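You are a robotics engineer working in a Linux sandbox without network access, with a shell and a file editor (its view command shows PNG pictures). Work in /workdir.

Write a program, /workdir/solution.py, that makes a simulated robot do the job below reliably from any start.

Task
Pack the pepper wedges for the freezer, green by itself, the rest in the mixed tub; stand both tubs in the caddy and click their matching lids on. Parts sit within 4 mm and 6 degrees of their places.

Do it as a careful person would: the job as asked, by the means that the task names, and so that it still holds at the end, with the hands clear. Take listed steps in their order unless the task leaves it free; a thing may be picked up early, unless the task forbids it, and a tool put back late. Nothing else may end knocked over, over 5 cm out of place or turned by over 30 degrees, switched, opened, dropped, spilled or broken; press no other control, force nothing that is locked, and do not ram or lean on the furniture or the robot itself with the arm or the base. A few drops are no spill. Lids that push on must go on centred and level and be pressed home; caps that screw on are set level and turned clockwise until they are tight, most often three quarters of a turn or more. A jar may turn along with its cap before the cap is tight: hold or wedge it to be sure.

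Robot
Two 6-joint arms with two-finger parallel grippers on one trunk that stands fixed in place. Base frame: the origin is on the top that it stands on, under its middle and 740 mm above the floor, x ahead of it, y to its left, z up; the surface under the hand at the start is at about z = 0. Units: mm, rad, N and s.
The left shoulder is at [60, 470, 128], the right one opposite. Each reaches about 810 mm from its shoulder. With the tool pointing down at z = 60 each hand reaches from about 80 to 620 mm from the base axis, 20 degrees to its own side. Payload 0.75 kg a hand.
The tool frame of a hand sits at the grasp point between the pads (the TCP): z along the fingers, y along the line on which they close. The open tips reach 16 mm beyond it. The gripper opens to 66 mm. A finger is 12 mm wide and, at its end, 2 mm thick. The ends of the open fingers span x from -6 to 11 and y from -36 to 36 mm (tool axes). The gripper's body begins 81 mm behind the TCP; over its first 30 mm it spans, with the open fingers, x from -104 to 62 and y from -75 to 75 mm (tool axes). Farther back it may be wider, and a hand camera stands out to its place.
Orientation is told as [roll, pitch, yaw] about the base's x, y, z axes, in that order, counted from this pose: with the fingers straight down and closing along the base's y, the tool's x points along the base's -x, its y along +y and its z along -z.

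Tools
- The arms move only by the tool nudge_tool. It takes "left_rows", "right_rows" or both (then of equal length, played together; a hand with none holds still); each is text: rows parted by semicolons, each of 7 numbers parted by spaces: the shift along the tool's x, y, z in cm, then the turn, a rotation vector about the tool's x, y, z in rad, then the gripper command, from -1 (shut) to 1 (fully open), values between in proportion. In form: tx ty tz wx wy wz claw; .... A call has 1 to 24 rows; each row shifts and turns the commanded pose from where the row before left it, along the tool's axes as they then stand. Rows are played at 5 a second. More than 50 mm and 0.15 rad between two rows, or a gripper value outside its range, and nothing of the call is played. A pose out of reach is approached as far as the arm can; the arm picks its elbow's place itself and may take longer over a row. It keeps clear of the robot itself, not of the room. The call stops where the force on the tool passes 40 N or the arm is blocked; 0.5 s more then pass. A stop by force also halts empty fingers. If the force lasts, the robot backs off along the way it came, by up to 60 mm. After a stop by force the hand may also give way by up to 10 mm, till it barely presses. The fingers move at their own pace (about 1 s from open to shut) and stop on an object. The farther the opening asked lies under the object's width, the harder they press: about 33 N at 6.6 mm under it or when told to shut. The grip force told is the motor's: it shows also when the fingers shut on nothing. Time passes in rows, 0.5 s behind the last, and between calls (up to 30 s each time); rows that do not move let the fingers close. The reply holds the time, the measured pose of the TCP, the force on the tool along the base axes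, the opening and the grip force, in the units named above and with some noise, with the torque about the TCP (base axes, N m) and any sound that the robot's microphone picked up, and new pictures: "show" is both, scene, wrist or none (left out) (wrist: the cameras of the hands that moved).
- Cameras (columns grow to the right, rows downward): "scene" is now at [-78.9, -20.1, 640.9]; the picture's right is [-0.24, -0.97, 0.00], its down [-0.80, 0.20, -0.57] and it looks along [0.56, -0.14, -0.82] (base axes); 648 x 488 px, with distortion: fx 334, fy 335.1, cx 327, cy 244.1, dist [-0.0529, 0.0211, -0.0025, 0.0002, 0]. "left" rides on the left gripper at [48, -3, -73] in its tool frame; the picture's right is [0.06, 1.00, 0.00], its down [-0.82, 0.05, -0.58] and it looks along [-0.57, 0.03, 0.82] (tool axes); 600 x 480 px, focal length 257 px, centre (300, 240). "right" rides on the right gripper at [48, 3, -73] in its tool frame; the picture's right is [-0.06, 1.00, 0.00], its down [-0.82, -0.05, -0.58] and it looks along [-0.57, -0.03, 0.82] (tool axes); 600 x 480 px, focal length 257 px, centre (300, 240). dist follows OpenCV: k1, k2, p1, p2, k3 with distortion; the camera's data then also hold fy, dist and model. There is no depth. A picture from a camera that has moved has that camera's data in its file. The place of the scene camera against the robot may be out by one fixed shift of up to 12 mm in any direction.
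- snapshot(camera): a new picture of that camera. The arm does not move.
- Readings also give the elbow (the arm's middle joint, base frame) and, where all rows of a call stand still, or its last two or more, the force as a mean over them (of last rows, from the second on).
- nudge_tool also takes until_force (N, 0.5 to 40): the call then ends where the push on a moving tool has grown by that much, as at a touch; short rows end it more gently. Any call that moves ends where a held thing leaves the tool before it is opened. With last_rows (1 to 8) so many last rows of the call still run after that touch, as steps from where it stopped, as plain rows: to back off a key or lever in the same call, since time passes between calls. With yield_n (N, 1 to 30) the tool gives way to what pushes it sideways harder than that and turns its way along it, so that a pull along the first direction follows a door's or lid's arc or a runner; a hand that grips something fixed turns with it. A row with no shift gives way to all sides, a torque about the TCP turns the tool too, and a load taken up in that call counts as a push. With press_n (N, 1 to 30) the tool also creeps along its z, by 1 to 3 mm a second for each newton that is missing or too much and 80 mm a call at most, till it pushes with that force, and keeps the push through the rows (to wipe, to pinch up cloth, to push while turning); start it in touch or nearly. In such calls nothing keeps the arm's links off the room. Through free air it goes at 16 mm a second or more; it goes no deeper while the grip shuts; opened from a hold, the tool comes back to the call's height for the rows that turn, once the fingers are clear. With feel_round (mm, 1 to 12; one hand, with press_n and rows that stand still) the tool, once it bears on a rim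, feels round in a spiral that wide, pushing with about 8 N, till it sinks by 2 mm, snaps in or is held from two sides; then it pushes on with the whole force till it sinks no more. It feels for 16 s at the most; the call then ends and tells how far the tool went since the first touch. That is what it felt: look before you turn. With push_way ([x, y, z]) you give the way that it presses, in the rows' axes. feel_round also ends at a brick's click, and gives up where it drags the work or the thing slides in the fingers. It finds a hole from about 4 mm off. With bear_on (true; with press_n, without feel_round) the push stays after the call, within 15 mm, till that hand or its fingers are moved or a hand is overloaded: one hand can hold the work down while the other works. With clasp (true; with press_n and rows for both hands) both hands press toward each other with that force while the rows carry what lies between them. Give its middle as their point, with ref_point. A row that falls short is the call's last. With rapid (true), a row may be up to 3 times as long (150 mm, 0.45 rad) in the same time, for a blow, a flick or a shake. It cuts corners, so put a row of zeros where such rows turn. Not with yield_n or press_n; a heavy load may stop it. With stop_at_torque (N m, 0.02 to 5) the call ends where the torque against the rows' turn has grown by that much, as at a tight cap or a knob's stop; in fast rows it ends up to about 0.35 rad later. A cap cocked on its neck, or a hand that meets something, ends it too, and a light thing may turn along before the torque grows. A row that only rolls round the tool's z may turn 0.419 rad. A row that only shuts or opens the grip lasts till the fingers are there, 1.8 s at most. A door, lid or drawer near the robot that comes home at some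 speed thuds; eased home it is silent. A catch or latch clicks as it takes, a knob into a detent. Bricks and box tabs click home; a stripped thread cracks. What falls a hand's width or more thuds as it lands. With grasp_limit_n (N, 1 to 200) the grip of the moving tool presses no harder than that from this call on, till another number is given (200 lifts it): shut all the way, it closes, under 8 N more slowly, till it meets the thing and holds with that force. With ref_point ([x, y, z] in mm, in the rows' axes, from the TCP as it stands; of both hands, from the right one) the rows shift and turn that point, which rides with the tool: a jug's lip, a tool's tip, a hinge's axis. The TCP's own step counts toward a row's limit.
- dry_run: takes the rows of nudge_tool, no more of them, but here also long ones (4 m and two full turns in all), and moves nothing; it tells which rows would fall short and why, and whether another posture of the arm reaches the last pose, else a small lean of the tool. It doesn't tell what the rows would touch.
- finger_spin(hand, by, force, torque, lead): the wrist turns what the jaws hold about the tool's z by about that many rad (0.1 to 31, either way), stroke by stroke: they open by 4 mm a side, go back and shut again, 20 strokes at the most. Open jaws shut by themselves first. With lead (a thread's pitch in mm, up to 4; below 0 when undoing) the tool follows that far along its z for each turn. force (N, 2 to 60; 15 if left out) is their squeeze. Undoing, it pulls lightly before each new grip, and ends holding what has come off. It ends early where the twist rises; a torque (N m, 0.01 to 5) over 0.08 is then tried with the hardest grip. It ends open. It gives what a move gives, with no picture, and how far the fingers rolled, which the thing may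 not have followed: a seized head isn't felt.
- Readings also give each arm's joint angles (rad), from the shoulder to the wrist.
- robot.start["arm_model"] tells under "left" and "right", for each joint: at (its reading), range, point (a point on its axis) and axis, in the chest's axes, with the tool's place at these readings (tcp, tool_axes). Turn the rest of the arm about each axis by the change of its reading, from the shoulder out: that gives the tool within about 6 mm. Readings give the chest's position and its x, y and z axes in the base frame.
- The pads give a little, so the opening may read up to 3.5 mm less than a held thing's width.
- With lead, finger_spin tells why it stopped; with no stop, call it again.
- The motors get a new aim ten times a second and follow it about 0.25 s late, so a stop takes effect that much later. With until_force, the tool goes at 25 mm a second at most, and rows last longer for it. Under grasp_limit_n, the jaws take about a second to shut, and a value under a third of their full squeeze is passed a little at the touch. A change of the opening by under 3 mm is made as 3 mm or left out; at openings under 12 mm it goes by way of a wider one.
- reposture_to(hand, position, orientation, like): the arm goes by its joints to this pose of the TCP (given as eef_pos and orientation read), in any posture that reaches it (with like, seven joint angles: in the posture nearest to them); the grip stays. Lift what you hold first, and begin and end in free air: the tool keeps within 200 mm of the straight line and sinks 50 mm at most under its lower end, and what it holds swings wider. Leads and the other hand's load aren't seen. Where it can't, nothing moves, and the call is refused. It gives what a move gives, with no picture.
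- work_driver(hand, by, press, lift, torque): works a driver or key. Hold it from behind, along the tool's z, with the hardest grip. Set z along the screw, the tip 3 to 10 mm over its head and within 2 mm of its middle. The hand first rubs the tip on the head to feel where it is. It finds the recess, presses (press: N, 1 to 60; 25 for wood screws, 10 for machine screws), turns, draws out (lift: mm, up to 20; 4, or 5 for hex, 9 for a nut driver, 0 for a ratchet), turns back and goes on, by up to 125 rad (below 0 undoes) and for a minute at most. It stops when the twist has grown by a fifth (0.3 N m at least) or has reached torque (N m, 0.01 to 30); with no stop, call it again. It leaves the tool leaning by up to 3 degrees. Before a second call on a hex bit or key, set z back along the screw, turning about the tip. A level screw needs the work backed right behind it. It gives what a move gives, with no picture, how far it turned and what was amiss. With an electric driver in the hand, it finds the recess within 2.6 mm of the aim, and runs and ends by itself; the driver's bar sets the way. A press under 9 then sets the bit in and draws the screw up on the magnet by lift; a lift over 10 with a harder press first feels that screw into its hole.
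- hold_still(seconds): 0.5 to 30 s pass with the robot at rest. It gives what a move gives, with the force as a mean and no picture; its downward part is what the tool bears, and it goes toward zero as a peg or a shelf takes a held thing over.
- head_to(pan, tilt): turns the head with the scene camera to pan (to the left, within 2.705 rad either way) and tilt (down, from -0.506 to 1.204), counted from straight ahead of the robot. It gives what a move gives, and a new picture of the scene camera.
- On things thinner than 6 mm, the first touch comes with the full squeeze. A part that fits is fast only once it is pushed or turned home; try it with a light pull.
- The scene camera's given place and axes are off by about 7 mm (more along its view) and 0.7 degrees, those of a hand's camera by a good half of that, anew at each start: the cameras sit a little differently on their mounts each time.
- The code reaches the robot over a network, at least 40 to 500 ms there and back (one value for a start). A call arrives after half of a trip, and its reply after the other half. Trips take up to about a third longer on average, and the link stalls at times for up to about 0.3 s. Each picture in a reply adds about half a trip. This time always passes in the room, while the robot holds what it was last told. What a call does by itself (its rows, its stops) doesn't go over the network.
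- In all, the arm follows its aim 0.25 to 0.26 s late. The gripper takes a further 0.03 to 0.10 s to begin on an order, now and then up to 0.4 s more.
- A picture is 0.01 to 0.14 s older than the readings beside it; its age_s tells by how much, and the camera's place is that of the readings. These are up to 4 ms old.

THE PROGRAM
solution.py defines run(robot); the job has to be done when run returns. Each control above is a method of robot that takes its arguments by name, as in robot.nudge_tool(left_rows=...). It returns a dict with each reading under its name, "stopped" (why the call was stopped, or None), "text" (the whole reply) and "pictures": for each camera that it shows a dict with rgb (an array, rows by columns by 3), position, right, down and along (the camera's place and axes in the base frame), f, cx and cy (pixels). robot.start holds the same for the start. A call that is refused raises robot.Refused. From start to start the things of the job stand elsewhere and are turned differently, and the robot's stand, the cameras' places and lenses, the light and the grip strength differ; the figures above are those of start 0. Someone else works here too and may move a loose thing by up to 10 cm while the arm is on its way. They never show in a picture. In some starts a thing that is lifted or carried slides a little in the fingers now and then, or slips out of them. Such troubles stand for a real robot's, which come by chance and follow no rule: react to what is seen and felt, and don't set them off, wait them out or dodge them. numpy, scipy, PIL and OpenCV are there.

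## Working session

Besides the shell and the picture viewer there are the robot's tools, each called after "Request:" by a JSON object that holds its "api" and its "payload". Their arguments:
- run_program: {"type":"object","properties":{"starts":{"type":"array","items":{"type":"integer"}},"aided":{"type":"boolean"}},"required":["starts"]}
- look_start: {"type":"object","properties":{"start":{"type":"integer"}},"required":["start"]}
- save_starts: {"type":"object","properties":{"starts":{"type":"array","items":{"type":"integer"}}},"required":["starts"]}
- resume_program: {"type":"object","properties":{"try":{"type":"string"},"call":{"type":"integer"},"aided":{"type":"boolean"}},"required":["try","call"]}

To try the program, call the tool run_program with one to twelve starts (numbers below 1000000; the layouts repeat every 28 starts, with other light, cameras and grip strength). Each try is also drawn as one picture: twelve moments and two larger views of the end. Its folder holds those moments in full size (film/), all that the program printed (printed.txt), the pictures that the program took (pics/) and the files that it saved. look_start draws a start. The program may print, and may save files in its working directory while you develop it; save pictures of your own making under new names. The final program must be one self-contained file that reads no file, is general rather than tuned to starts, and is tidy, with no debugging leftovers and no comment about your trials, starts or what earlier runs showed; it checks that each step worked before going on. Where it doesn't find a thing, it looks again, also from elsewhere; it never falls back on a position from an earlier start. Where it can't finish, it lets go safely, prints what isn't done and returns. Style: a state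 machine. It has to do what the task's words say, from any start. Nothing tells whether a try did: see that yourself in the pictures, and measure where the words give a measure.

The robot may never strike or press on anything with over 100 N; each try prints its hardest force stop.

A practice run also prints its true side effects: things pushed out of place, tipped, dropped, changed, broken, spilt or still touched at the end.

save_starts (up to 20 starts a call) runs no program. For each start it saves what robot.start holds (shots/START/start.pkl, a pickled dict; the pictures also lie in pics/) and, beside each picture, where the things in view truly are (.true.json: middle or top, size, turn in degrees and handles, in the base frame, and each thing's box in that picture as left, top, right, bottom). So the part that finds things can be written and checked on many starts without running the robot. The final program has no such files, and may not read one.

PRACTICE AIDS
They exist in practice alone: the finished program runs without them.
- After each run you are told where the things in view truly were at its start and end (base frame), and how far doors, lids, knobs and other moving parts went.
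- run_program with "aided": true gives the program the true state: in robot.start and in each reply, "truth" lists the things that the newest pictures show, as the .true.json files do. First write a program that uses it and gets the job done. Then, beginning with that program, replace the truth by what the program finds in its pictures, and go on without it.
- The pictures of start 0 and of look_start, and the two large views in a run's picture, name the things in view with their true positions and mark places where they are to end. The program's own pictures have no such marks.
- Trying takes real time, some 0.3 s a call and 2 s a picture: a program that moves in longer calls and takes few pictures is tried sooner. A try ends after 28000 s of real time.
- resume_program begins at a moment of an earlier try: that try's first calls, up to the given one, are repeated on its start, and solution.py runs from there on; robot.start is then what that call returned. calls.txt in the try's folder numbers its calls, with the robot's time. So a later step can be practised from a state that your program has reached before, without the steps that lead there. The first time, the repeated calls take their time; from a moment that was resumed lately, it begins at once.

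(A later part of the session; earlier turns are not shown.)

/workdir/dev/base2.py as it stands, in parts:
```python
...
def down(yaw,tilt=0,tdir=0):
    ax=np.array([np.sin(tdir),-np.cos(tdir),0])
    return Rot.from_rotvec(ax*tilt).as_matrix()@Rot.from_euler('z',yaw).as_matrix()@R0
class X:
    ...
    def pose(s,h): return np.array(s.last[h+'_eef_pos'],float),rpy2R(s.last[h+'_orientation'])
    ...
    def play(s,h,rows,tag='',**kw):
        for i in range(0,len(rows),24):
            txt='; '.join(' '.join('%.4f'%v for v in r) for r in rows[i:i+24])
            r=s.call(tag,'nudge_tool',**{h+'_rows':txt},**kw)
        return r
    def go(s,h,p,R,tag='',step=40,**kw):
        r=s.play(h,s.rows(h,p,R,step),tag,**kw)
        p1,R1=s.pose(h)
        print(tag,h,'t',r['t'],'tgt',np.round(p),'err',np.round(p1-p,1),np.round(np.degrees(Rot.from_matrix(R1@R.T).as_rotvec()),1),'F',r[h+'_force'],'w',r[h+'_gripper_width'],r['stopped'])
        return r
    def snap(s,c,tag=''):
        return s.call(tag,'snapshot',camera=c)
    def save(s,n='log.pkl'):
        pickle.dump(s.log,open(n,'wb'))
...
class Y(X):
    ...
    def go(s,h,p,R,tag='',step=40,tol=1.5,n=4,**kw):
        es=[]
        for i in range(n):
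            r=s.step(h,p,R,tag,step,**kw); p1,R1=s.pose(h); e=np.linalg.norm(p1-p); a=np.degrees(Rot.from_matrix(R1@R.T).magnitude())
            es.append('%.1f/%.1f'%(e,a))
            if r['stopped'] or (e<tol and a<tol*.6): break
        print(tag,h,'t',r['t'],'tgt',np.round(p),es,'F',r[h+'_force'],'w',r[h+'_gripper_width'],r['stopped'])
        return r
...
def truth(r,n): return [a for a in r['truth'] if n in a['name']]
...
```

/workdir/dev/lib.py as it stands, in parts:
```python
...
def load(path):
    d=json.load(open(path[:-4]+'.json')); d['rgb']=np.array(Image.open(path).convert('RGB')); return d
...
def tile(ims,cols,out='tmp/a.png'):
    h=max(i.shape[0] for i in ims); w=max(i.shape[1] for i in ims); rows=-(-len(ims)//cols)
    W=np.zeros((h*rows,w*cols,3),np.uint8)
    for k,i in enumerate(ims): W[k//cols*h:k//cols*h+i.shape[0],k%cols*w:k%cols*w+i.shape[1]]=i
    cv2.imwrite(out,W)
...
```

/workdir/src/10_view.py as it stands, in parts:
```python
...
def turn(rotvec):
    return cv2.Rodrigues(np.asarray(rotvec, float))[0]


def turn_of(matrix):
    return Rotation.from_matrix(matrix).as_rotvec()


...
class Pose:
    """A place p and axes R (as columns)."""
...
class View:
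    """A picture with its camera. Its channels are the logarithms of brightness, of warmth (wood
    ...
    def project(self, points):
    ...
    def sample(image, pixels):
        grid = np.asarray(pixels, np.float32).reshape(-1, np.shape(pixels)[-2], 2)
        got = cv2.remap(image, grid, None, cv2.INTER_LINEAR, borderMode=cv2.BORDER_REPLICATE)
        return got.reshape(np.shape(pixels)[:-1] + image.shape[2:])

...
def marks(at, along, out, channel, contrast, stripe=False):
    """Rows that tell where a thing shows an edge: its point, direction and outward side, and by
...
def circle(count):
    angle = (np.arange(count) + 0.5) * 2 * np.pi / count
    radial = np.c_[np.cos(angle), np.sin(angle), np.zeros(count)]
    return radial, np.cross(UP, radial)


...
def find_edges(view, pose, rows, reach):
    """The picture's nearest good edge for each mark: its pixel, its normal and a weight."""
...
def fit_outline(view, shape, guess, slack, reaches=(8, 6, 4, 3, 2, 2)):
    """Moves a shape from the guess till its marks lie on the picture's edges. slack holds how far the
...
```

View /workdir/tmp/a.png

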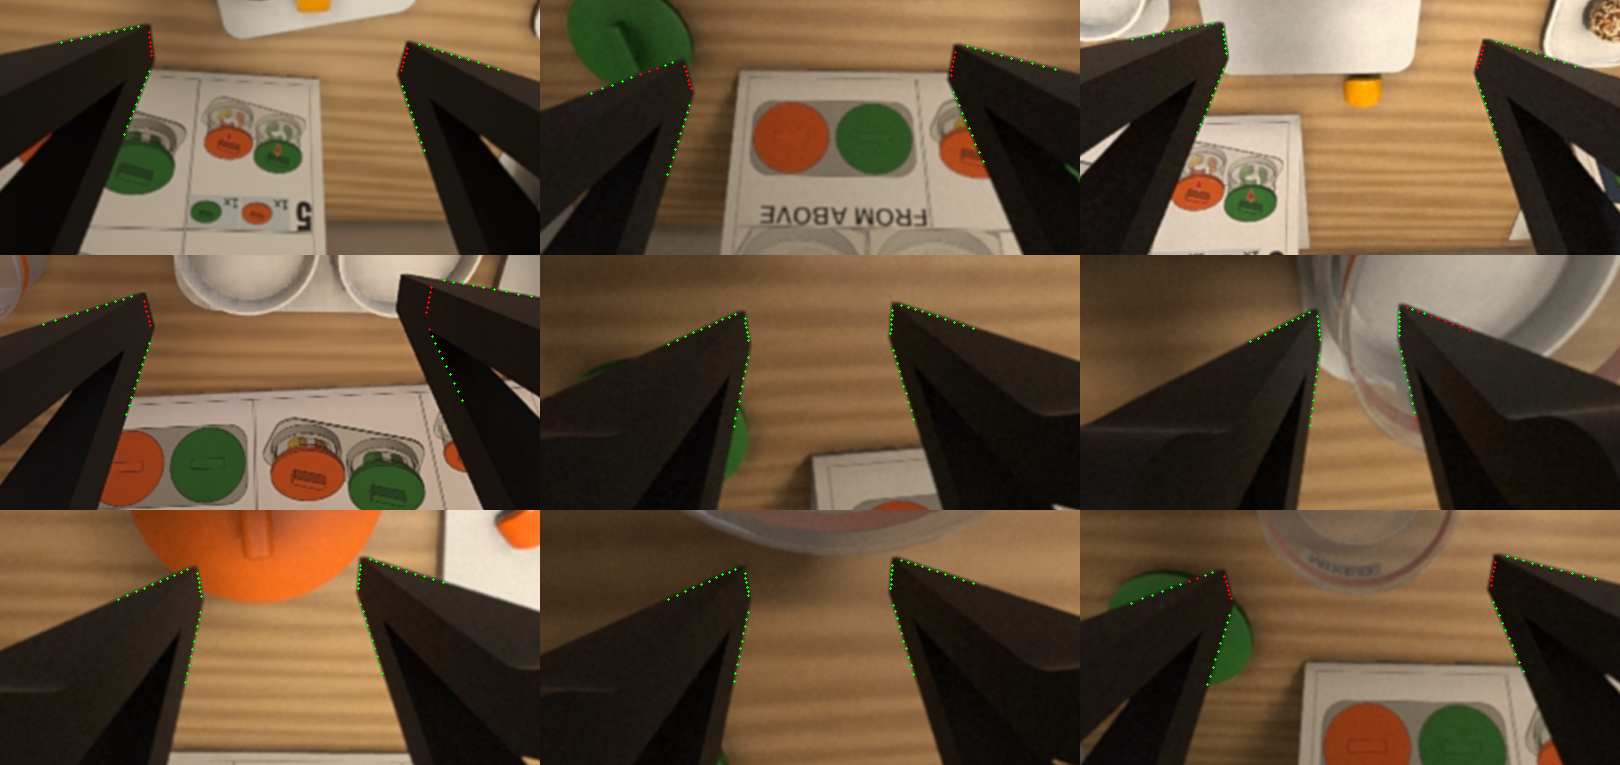

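```bash
cd /workdir; cat > dev/geo_fing.py <<'EOF'
from lib import *
from scipy.optimize import least_squares
import scipy.sparse as sp
def toolpose(d,h): return Pose(d[h+'_eef_pos'],Rotation.from_euler('xyz',d[h+'_orientation']).as_matrix()@np.diag([-1,1,-1]))
def fingers(g,w):
    ax,bx,ox,oy,ix,iy,gap,az,bz=g; out=[]
    for s in (-1,1):
        A=vec(ax,s*(w/2+gap),az); B=vec(bx,s*(w/2+gap),bz); O=vec(ox,s*oy,-1); I=vec(ix,s*iy,-1)
        t=np.linspace(.2,.8,6)[:,None]; out.append(marks(A+(B-A)*t,B-A,[0,-s,0],LIGHT,.6))
        t=np.linspace(3,22,10)[:,None]; out.append(marks(A+O*t,O,[1,0,.5],LIGHT,.6))
        t=np.linspace(3,22,10)[:,None]; out.append(marks(B+I*t,I,[0,-s,0],LIGHT,.6))
    return np.vstack(out)
g=np.array([8.5,-3.3,.19,.48,-.3,0.05,.3,16,16]); obs=[]; M={}; N=len(g)
for s in range(28):
    d=pickle.load(open(f'shots/{s}/start.pkl','rb'))
    for h in('left','right'):
        v=View(d['pictures'][h]); v.camera=toolpose(d,h).inv()*v.camera; obs.append([v,66,len(M)]); M[len(M)]=Pose([0,0,0])
for f,w in [('006_start0/pics/007_right',36),('007_start0/pics/047_right',19.9),('007_start0/pics/105_right',39.8),('006_start0/pics/010_right',36),('004_start0/pics/006_right',66)]:
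    obs.append([View(load('runs/'+f+'.png'),obs[1][0].camera),w,1])
for it in range(4):
    mer=[]
    for k in M:
        v,w,_=obs[k]; c=[fit_outline(v,lambda e:fingers(g,w),Pose([dx,dy,0]),[3,3,3,.005,.005,.005],(12,8,5,3,2)) for dx in(-4,0,4) for dy in(-3,3)]
        b=max(c,key=lambda f:f.merit); M[k]=b.pose; mer.append(b.merit)
    print('merit',np.sort(mer)[[0,1,2,5,28]])
    E=[find_edges(v,M[k],fingers(g,w),5 if it<2 else 3) for v,w,k in obs]
    def res(x):
        o=[]; F={w:fingers(x[:N],w)[:,:3] for w in set(o[1] for o in obs)}
        for (v,w,k),(e,a,wt,s) in zip(obs,E):
            d=x[N+6*k:N+6+6*k]; o.append(((v.project(Pose(d[:3],turn(d[3:]/100)).of(F[w]))-e)*a).sum(1)*np.sqrt(wt))
        return np.concatenate(o+[(x[N:].reshape(-1,6)*[.15,.15,.15,1.2,1.2,1.2]).ravel(),[x[5]*10,x[6]*.2]])
    S=np.zeros((52*len(obs)+6*len(M)+2,N+6*len(M))); S[:,:N]=1
    for i,(v,w,k) in enumerate(obs): S[52*i:52*i+52,N+6*k:N+6*k+6]=1
    S[52*len(obs):-2,N:]=np.eye(6*len(M))
    x=np.concatenate([g]+[np.r_[M[k].p,turn_of(M[k].R)*100] for k in M])
    from scipy.optimize._numdiff import approx_derivative, group_columns
    G=group_columns(S)
    for j in range(6):
        f=res(x); J=approx_derivative(res,x,method='2-point',abs_step=1e-4,sparsity=(sp.csr_matrix(S),G)).toarray(); W=1/(1+(f/.7)**2); W[52*len(obs):]=1
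        x-=np.linalg.solve(J.T@(J*W[:,None]),J.T@(W*f))
    g=x[:N]; D=x[N:].reshape(-1,6); print(np.round(g,3).tolist(),np.sqrt(np.mean(np.minimum(f**2,1))).round(2),D.mean(0),D.std(0))
print(D[:4]); print(np.abs(D).max(0))
EOF
time python3 dev/geo_fing.py
cat > dev/geo_lid.py <<'EOF'
from lib import *
def make_for(ch,con):
  def make(g,ref=None):
    def shape(eye):
        rad,tan=circle(72); face=((eye-rad*53-UP*5)*rad).sum(1)>0
        return marks(rad*53+np.where(face,0,g[0])[:,None]*UP,tan,rad,ch,con)
    return shape
  return make
obs=[]; make=make_for(TINT,.3)
for f,c in [('006_start0/pics/060_left',(300,-96,140)),('006_start0/pics/063_left',(300,-96,141)),('006_start0/pics/043_right',(437,-400,0)),('006_start0/pics/047_right',(437,-400,0)),('006_start0/pics/049_right',(437,-400,0)),('006_start0/pics/053_right',(437,-401,92)),('006_start0/pics/056_right',(300,-97,140)),('004_start0/pics/031_right',(437,-400,0)),('004_start0/pics/034_right',(437,-400,0))]:
    v=View(load('runs/'+f+'.png')); v.clear=cv2.erode((v.rgb.max(2)>42).astype(np.float32),np.ones((5,5))); 
    if 'left' in f: continue
    c=[fit_outline(v,make([10]),Pose(vec(c)+[dx,dy,0]),[10,10,10,.05,.05,0],(12,8,5,3,2)) for dx in(-6,0,6) for dy in(-6,0,6)]
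    b=max(c,key=lambda f:f.merit); print(f,b.pose.p,np.degrees(turn_of(b.pose.R)),b.matched,b.shown,b.errors*[1,1,1,57,57,57])
    t=v.camera.inv()*b.pose; print('    in cam',t.p,t.R[:,2]*100)
    obs.append([v,b.pose])
# plan view of the handle
v,p=obs[0]; ims=[]
for z in (10,26):
    gx,gy=np.meshgrid(np.arange(-60,60,.25),np.arange(-60,60,.25)); P=p.of(np.dstack([gx,gy,np.full_like(gx,z)])); im=np.clip(v.sample(v.rgb,v.project(P))*2,0,255).astype(np.uint8)[...,::-1].copy()
    for k in range(0,480,40): im[k,::4]=255; im[::4,k]=255
    ims.append(im)
tile(ims,2)
EOF
python3 dev/geo_lid.py
```

```text
merit [0.3  0.43 0.47 0.63 0.76]
[8.69, -1.517, 0.194, 0.465, -0.36, 0.098, 0.223, 17.809, 17.694] 0.23 [ 0.   -0.12 -0.    0.05  0.    0.01] [3.36 2.43 3.92 0.25 0.14 0.44]
merit [0.44 0.52 0.64 0.88 1.  ]
[8.835, -1.425, 0.193, 0.472, -0.345, 0.091, 0.196, 17.567, 17.645] 0.22 [-0.   -0.07  0.    0.05  0.    0.03] [3.32 2.44 3.97 0.27 0.14 0.46]
merit [0.44 0.52 0.64 0.88 1.  ]
[8.842, -1.416, 0.194, 0.47, -0.346, 0.091, 0.193, 17.571, 17.65] 0.2 [ 0.   -0.07  0.    0.04 -0.    0.05] [3.32 2.44 3.94 0.25 0.14 0.41]
merit [0.52 0.64 0.65 0.88 1.  ]
[8.876, -1.379, 0.193, 0.472, -0.344, 0.091, 0.195, 17.482, 17.555] 0.2 [ 0.   -0.1   0.    0.04 -0.    0.06] [3.42 2.47 3.99 0.25 0.14 0.41]
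[[ 0.43  1.82  4.03 -0.09  0.08  0.68]
 [-2.51  2.94 -2.8   0.42  0.1   0.09]
 [ 1.65  0.19  3.46  0.1  -0.24  0.32]
 [ 1.58  0.17  6.23  0.47 -0.15 -1.28]]
[10.67  5.55  8.93  0.53  0.3   1.28]
006_start0/pics/043_right [ 437.82 -395.96   -2.67] [1.55 0.93 0.  ] 1.0 0.7916666666666666 [0.08 0.11 0.29 0.64 0.51 0.  ]
    in cam [  4.33 -37.37 138.73] [ -2.76  57.72 -81.62]
006_start0/pics/047_right [ 438.05 -397.1    -1.14] [1.41 0.69 0.  ] 1.0 0.6944444444444444 [0.06 0.1  0.19 0.47 0.32 0.  ]
    in cam [  2.12 -19.24 112.02] [ -2.67  57.99 -81.43]
006_start0/pics/049_right [ 438.61 -396.64   -0.67] [1.13 0.46 0.  ] 1.0 0.6805555555555556 [0.06 0.1  0.17 0.43 0.36 0.  ]
    in cam [  2.52 -20.08 112.13] [ -2.18  57.93 -81.48]
006_start0/pics/053_right [ 438.6  -397.08   90.29] [1.04 0.43 0.  ] 1.0 0.6805555555555556 [0.07 0.1  0.18 0.48 0.4  0.  ]
    in cam [  2.53 -20.08 112.3 ] [ -2.04  57.72 -81.63]
006_start0/pics/056_right [301.23 -96.17 138.97] [ 0.72 -0.31  0.  ] 0.9583333333333334 0.6666666666666666 [0.08 0.11 0.19 0.53 0.41 0.  ]
    in cam [  2.52 -20.34 112.71] [ -1.55  57.6  -81.73]
004_start0/pics/031_right [ 437.24 -393.2    -2.53] [ 1.52  0.91 -0.  ] 1.0 1.0 [0.21 0.17 0.83 1.24 1.54 0.  ]
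    in cam [  5.87 -91.65 237.07] [ -1.71  58.98 -80.74]
004_start0/pics/034_right [ 437.58 -395.41   -2.22] [ 1.58  1.33 -0.  ] 1.0 1.0 [0.15 0.13 0.44 0.68 0.83 0.  ]
    in cam [  4.61 -46.41 172.92] [ -2.88  59.29 -80.48]
real	0m12.783s
user	0m13.963s
sys	0m0.506s
```

View /workdir/tmp/a.png

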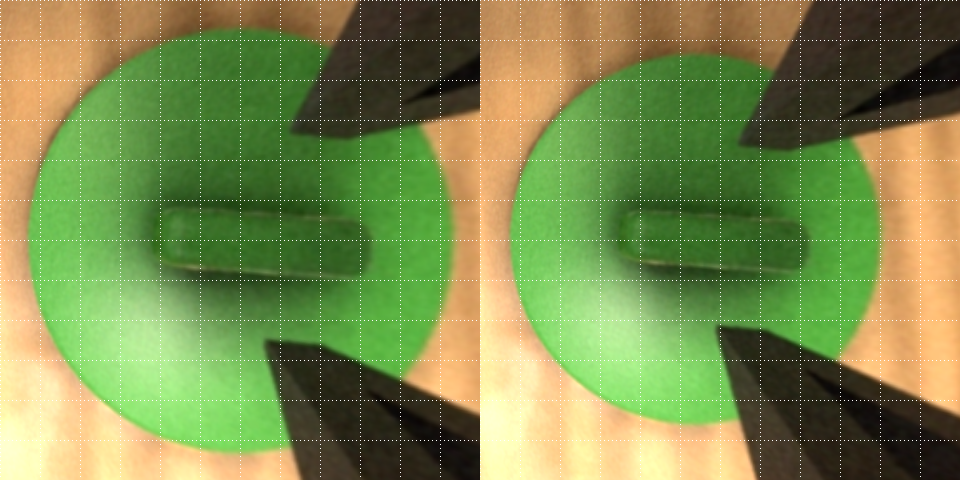

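```bash
cd /workdir
sed -n '62,76p' runs/007_start0/calls.txt | tr '\n' ';'; python3 - <<'EOF'
import pickle
L=pickle.load(open('/workdir/runs/007_start0/log.pkl','rb'))
print([(i,l[0],l[2][:4]) for i,l in enumerate(L) if 60<i<78])
EOF
cat dev/base2.py > solution.py; cat >> solution.py <<'EOF'
def one(r,n,near=None):
    t=truth(r,n)
    if near is not None: t.sort(key=lambda a:np.linalg.norm(np.array(a['centre'][:2])-near[:2]))
    return t[0]
def cen(a): return np.array(a['centre'],float)
def run(robot):
    import builtins
    x=Y(robot); x.grip['right']=-1; R=down(0); P=builtins.print
    globals()['print']=lambda *a:None
    x.go('left',[230,90,110],down(-np.pi/2,np.radians(35),-np.pi/2),'side',n=2)
    def state():
        r=x.snap('left'); t=cen(one(r,'mixed')); l=one(r,'tub lid',t); return t,cen(l),l['tilt'],cen(one(r,'caddy'))
    t,l,_,_=state(); off=(x.pose('right')[0]-l); P('off',off)
    for mode,d in [(0,(2,0)),(0,(0,-2)),(0,(-3,0)),(0,(0,3.5)),(0,(4,-3)),(1,(2,2)),(1,(-3,0)),(1,(0,-4.5)),(1,(5,3))]:
        p=np.r_[t[:2]+d+off[:2],100]
        x.go('right',p+[0,0,8],R,n=2); x.go('right',p,R,tol=1,n=3)
        t,l,tl,c=state(); P(mode,d,'hover',l-t,tl,'tub',t)
        kw=dict(press_n=4) if mode==0 else dict(press_n=5,feel_round=6)
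        r=x.play('right',[[0]*6+[-1]]*12,'press',**kw)
        t,l,tl,c=state(); P('      ->',l-t,tl,'tub',t,'caddy',c,r['right_eef_pos'],r['t'],r['stopped'],r.get('heard'),r['text'].split('\n')[-1][:300] if mode else '')
        if r.get('heard'): break
        x.lag['right']=np.zeros(6); x.go('right',x.pose('right')[0]+[0,0,22],R,n=1); t,l,tl,c=state()
    x.save()
EOF
```

```text
62 60.0 s nudge_tool;63 60.8 s nudge_tool;64 61.7 s nudge_tool;65 61.7 s snapshot;66 62.6 s nudge_tool;67 62.6 s snapshot;68 63.5 s nudge_tool;69 64.3 s nudge_tool;70 65.1 s nudge_tool;71 65.9 s nudge_tool;72 66.0 s snapshot;73 67.5 s nudge_tool;74 67.6 s snapshot;75 70.6 s nudge_tool;76 70.7 s snapshot;[(61, 'over', 'nudg'), (62, 'over', 'nudg'), (63, 'over', 'nudg'), (64, 'over', 'nudg'), (65, 'over', 'snap'), (66, 'over', 'nudg'), (67, 'over', 'snap'), (68, 'over', 'nudg'), (69, 'over', 'nudg'), (70, 'over', 'nudg'), (71, 'over', 'nudg'), (72, 'over', 'snap'), (73, 'down', 'nudg'), (74, 'down', 'snap'), (75, 'press', 'nudg'), (76, 'down', 'snap'), (77, 'press', 'nudg')]
```

```bash
cd /workdir; ls -la . src dev runs; cat solution.py
```

```text
.:
total 48
drwxr-xr-x  9 agent agent 4096 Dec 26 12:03 .
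drwxr-xr-x 22 root  root  4096 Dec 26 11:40 ..
drwxr-xr-x  2 agent agent 4096 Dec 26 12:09 dev
drwxr-xr-x  2 agent agent 4096 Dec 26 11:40 pics
drwxr-xr-x  7 agent agent 4096 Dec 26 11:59 runs
drwxr-xr-x 30 agent agent 4096 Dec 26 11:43 shots
-rw-r--r--  1 agent agent 6402 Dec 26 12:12 solution.py
drwxr-xr-x  2 agent agent 4096 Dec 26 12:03 src
drwxr-xr-x  3 agent agent 4096 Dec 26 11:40 start0
drwxr-xr-x  2 agent agent 4096 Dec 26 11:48 tmp

dev:
total 68
drwxr-xr-x 2 agent agent 4096 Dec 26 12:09 .
drwxr-xr-x 9 agent agent 4096 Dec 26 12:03 ..
-rw-r--r-- 1 agent agent 1484 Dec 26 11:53 an1.py
-rw-r--r-- 1 agent agent 1920 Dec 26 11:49 base.py
-rw-r--r-- 1 agent agent 5062 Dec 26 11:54 base2.py
-rw-r--r-- 1 agent agent  616 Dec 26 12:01 feat.py
-rw-r--r-- 1 agent agent 2590 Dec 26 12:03 geo_caddy.py
-rw-r--r-- 1 agent agent 2723 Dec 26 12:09 geo_fing.py
-rw-r--r-- 1 agent agent 1528 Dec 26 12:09 geo_lid.py
-rw-r--r-- 1 agent agent 1943 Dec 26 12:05 geo_tub.py
-rw-r--r-- 1 agent agent 1040 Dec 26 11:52 kin.py
-rw-r--r-- 1 agent agent 2607 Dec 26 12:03 lib.py
-rw-r--r-- 1 agent agent 1208 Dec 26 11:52 plot.py
-rw-r--r-- 1 agent agent 1209 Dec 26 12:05 prof.py
-rw-r--r-- 1 agent agent  785 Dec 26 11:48 sheet.py
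-rw-r--r-- 1 agent agent  381 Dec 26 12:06 t.py

runs:
total 28
drwxr-xr-x 7 agent agent 4096 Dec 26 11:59 .
drwxr-xr-x 9 agent agent 4096 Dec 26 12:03 ..
drwxr-xr-x 3 agent agent 4096 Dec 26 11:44 003_start3
drwxr-xr-x 4 agent agent 4096 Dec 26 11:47 004_start0
drwxr-xr-x 4 agent agent 4096 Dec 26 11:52 005_start0
drwxr-xr-x 4 agent agent 4096 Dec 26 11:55 006_start0
drwxr-xr-x 4 agent agent 4096 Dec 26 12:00 007_start0

src:
total 24
drwxr-xr-x 2 agent agent 4096 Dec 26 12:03 .
drwxr-xr-x 9 agent agent 4096 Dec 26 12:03 ..
-rw-r--r-- 1 agent agent  212 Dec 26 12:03 00_head.py
-rw-r--r-- 1 agent agent 9259 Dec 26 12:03 10_view.py
import numpy as np
from scipy.spatial.transform import Rotation as Rot
IDX=[0,1,3,4,5,6]
class Kin:
    def __init__(s,start,h):
        m=start['arm_model'][h]; s.c=np.array(start['chest position'],float)
        s.at=np.array(m['at'])[IDX]; s.pt=np.array(m['point'])[IDX]+s.c; s.ax=np.array(m['axis'])[IDX]
        s.ax/=np.linalg.norm(s.ax,axis=1)[:,None]
        s.tcp=np.array(m['tcp'])+s.c; s.R=Rot.from_matrix(np.array(m['tool_axes']).T).as_matrix()
    def fk(s,q):
        R=np.eye(3); t=np.zeros(3); A=[];P=[]
        for a,p,d in zip(s.ax,s.pt,q-s.at):
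            A.append(R@a); P.append(R@p+t)
            Rj=Rot.from_rotvec(a*d).as_matrix()
            t=t+R@(p-Rj@p); R=R@Rj
        p=R@s.tcp+t; A=np.array(A); P=np.array(P)
        return p,R@s.R,np.vstack([np.cross(A,p-P).T,A.T])
    def ik(s,p,R,q):
        q=q.copy()
        for i in range(20):
            p1,R1,J=s.fk(q); e=np.r_[p-p1,Rot.from_matrix(R@R1.T).as_rotvec()]
            q+=np.linalg.solve(J,e)
            if np.abs(e).max()<1e-6:break
        return q
import numpy as np, pickle, time
from scipy.spatial.transform import Rotation as Rot
R0=np.diag([-1.,1,-1])
def rpy2R(o): return Rot.from_euler('xyz',o).as_matrix()@R0
def down(yaw,tilt=0,tdir=0):
    ax=np.array([np.sin(tdir),-np.cos(tdir),0])
    return Rot.from_rotvec(ax*tilt).as_matrix()@Rot.from_euler('z',yaw).as_matrix()@R0
class X:
    def __init__(s,robot):
        s.r=robot; s.last=robot.start; s.log=[("start",robot.start,None,None)]; s.grip={'left':1.,'right':1.}
    def pose(s,h): return np.array(s.last[h+'_eef_pos'],float),rpy2R(s.last[h+'_orientation'])
    def call(s,tag,name,**kw):
        r=getattr(s.r,name)(**kw); s.log.append((tag,r,name,kw))
        if 'left_eef_pos' in r: s.last=r
        return r
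    def rows(s,h,p,R,step=40,rstep=0.13,nmin=1):
        p0,Ra=s.pose(h); rv=Rot.from_matrix(Ra.T@R).as_rotvec(); d=np.array(p,float)-p0
        n=max(nmin,int(np.ceil(np.linalg.norm(d)/step)),int(np.ceil(np.linalg.norm(rv)/rstep)))
        out=[]
        for i in range(n):
            Ri=Ra@Rot.from_rotvec(rv*i/n).as_matrix()
            out.append(list(Ri.T@d/n/10)+list(rv/n)+[s.grip[h]])
        return out
    def play(s,h,rows,tag='',**kw):
        for i in range(0,len(rows),24):
            txt='; '.join(' '.join('%.4f'%v for v in r) for r in rows[i:i+24])
            r=s.call(tag,'nudge_tool',**{h+'_rows':txt},**kw)
        return r
    def go(s,h,p,R,tag='',step=40,**kw):
        r=s.play(h,s.rows(h,p,R,step),tag,**kw)
        p1,R1=s.pose(h)
        print(tag,h,'t',r['t'],'tgt',np.round(p),'err',np.round(p1-p,1),np.round(np.degrees(Rot.from_matrix(R1@R.T).as_rotvec()),1),'F',r[h+'_force'],'w',r[h+'_gripper_width'],r['stopped'])
        return r
    def snap(s,c,tag=''):
        return s.call(tag,'snapshot',camera=c)
    def save(s,n='log.pkl'):
        pickle.dump(s.log,open(n,'wb'))
def things(r,name):
    t=r['truth']
    return [a for a in t if name in a['name']]
DB=np.array([3.5,17,9,3.5,5,4.5])/1000
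class Y(X):
    def __init__(s,robot):
        X.__init__(s,robot); s.K={h:Kin(robot.start,h) for h in('left','right')}; s.lag={h:np.zeros(6) for h in s.K}
    def q(s,h):
        p,R=s.pose(h); return s.K[h].ik(p,R,np.array(s.last[h+'_joint angles'])[IDX])
    def step(s,h,p,R,tag='',step=40,pad=0,**kw):
        K=s.K[h]; q=s.q(h); lag=s.lag[h]; p=np.array(p,float)
        pc,Rc,_=K.fk(q+lag)
        p0,Ra=s.pose(h); rv=Rot.from_matrix(Ra.T@R).as_rotvec()
        n=max(1,int(np.ceil(np.linalg.norm(p-p0)/step)),int(np.ceil(np.linalg.norm(rv)/0.1)))
        rows=[]; qp=q; l=lag.copy()
        for i in range(1,n+1):
            qi=K.ik(p0+(p-p0)*i/n,Ra@Rot.from_rotvec(rv*i/n).as_matrix(),qp)
            w=np.clip(np.abs(qi-qp)/0.003,0,1); l=l*(1-w)+w*np.sign(qi-qp)*DB; qp=qi
            pn,Rn,_=K.fk(qi+l); d=Rc.T@(pn-pc); r=Rot.from_matrix(Rc.T@Rn).as_rotvec()
            m=max(1,int(np.ceil(np.linalg.norm(d)/49)),int(np.ceil(np.linalg.norm(r)/0.148)))
            for k in range(m): rows.append(list(Rot.from_rotvec(-r*k/m).apply(d)/m/10)+list(r/m)+[s.grip[h]])
            pc,Rc=pn,Rn
        rows+=[[0]*6+[s.grip[h]]]*pad
        r=s.play(h,rows,tag,**kw); q1=s.q(h)
        s.lag[h]=np.clip(qp+l-q1,-DB,DB)
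        return r
    def go(s,h,p,R,tag='',step=40,tol=1.5,n=4,**kw):
        es=[]
        for i in range(n):
            r=s.step(h,p,R,tag,step,**kw); p1,R1=s.pose(h); e=np.linalg.norm(p1-p); a=np.degrees(Rot.from_matrix(R1@R.T).magnitude())
            es.append('%.1f/%.1f'%(e,a))
            if r['stopped'] or (e<tol and a<tol*.6): break
        print(tag,h,'t',r['t'],'tgt',np.round(p),es,'F',r[h+'_force'],'w',r[h+'_gripper_width'],r['stopped'])
        return r
    def jaw(s,h,w,tag='',**kw):
        s.grip[h]=w/33-1; r=s.play(h,[[0]*6+[s.grip[h]]]*2,tag,**kw)
        print(tag,'jaw',r[h+'_gripper_width'],r[h+'_gripper_force'],r['stopped']); return r
def truth(r,n): return [a for a in r['truth'] if n in a['name']]
def show(r,n):
    for a in truth(r,n): print('   ',a['name'],a['centre'],a['yaw'],a['tilt'],a['foot_top_z'])
def one(r,n,near=None):
    t=truth(r,n)
    if near is not None: t.sort(key=lambda a:np.linalg.norm(np.array(a['centre'][:2])-near[:2]))
    return t[0]
def cen(a): return np.array(a['centre'],float)
def run(robot):
    import builtins
    x=Y(robot); x.grip['right']=-1; R=down(0); P=builtins.print
    globals()['print']=lambda *a:None
    x.go('left',[230,90,110],down(-np.pi/2,np.radians(35),-np.pi/2),'side',n=2)
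    def state():
        r=x.snap('left'); t=cen(one(r,'mixed')); l=one(r,'tub lid',t); return t,cen(l),l['tilt'],cen(one(r,'caddy'))
    t,l,_,_=state(); off=(x.pose('right')[0]-l); P('off',off)
    for mode,d in [(0,(2,0)),(0,(0,-2)),(0,(-3,0)),(0,(0,3.5)),(0,(4,-3)),(1,(2,2)),(1,(-3,0)),(1,(0,-4.5)),(1,(5,3))]:
        p=np.r_[t[:2]+d+off[:2],100]
        x.go('right',p+[0,0,8],R,n=2); x.go('right',p,R,tol=1,n=3)
        t,l,tl,c=state(); P(mode,d,'hover',l-t,tl,'tub',t)
        kw=dict(press_n=4) if mode==0 else dict(press_n=5,feel_round=6)
        r=x.play('right',[[0]*6+[-1]]*12,'press',**kw)
        t,l,tl,c=state(); P('      ->',l-t,tl,'tub',t,'caddy',c,r['right_eef_pos'],r['t'],r['stopped'],r.get('heard'),r['text'].split('\n')[-1][:300] if mode else '')
        if r.get('heard'): break
        x.lag['right']=np.zeros(6); x.go('right',x.pose('right')[0]+[0,0,22],R,n=1); t,l,tl,c=state()
    x.save()
```

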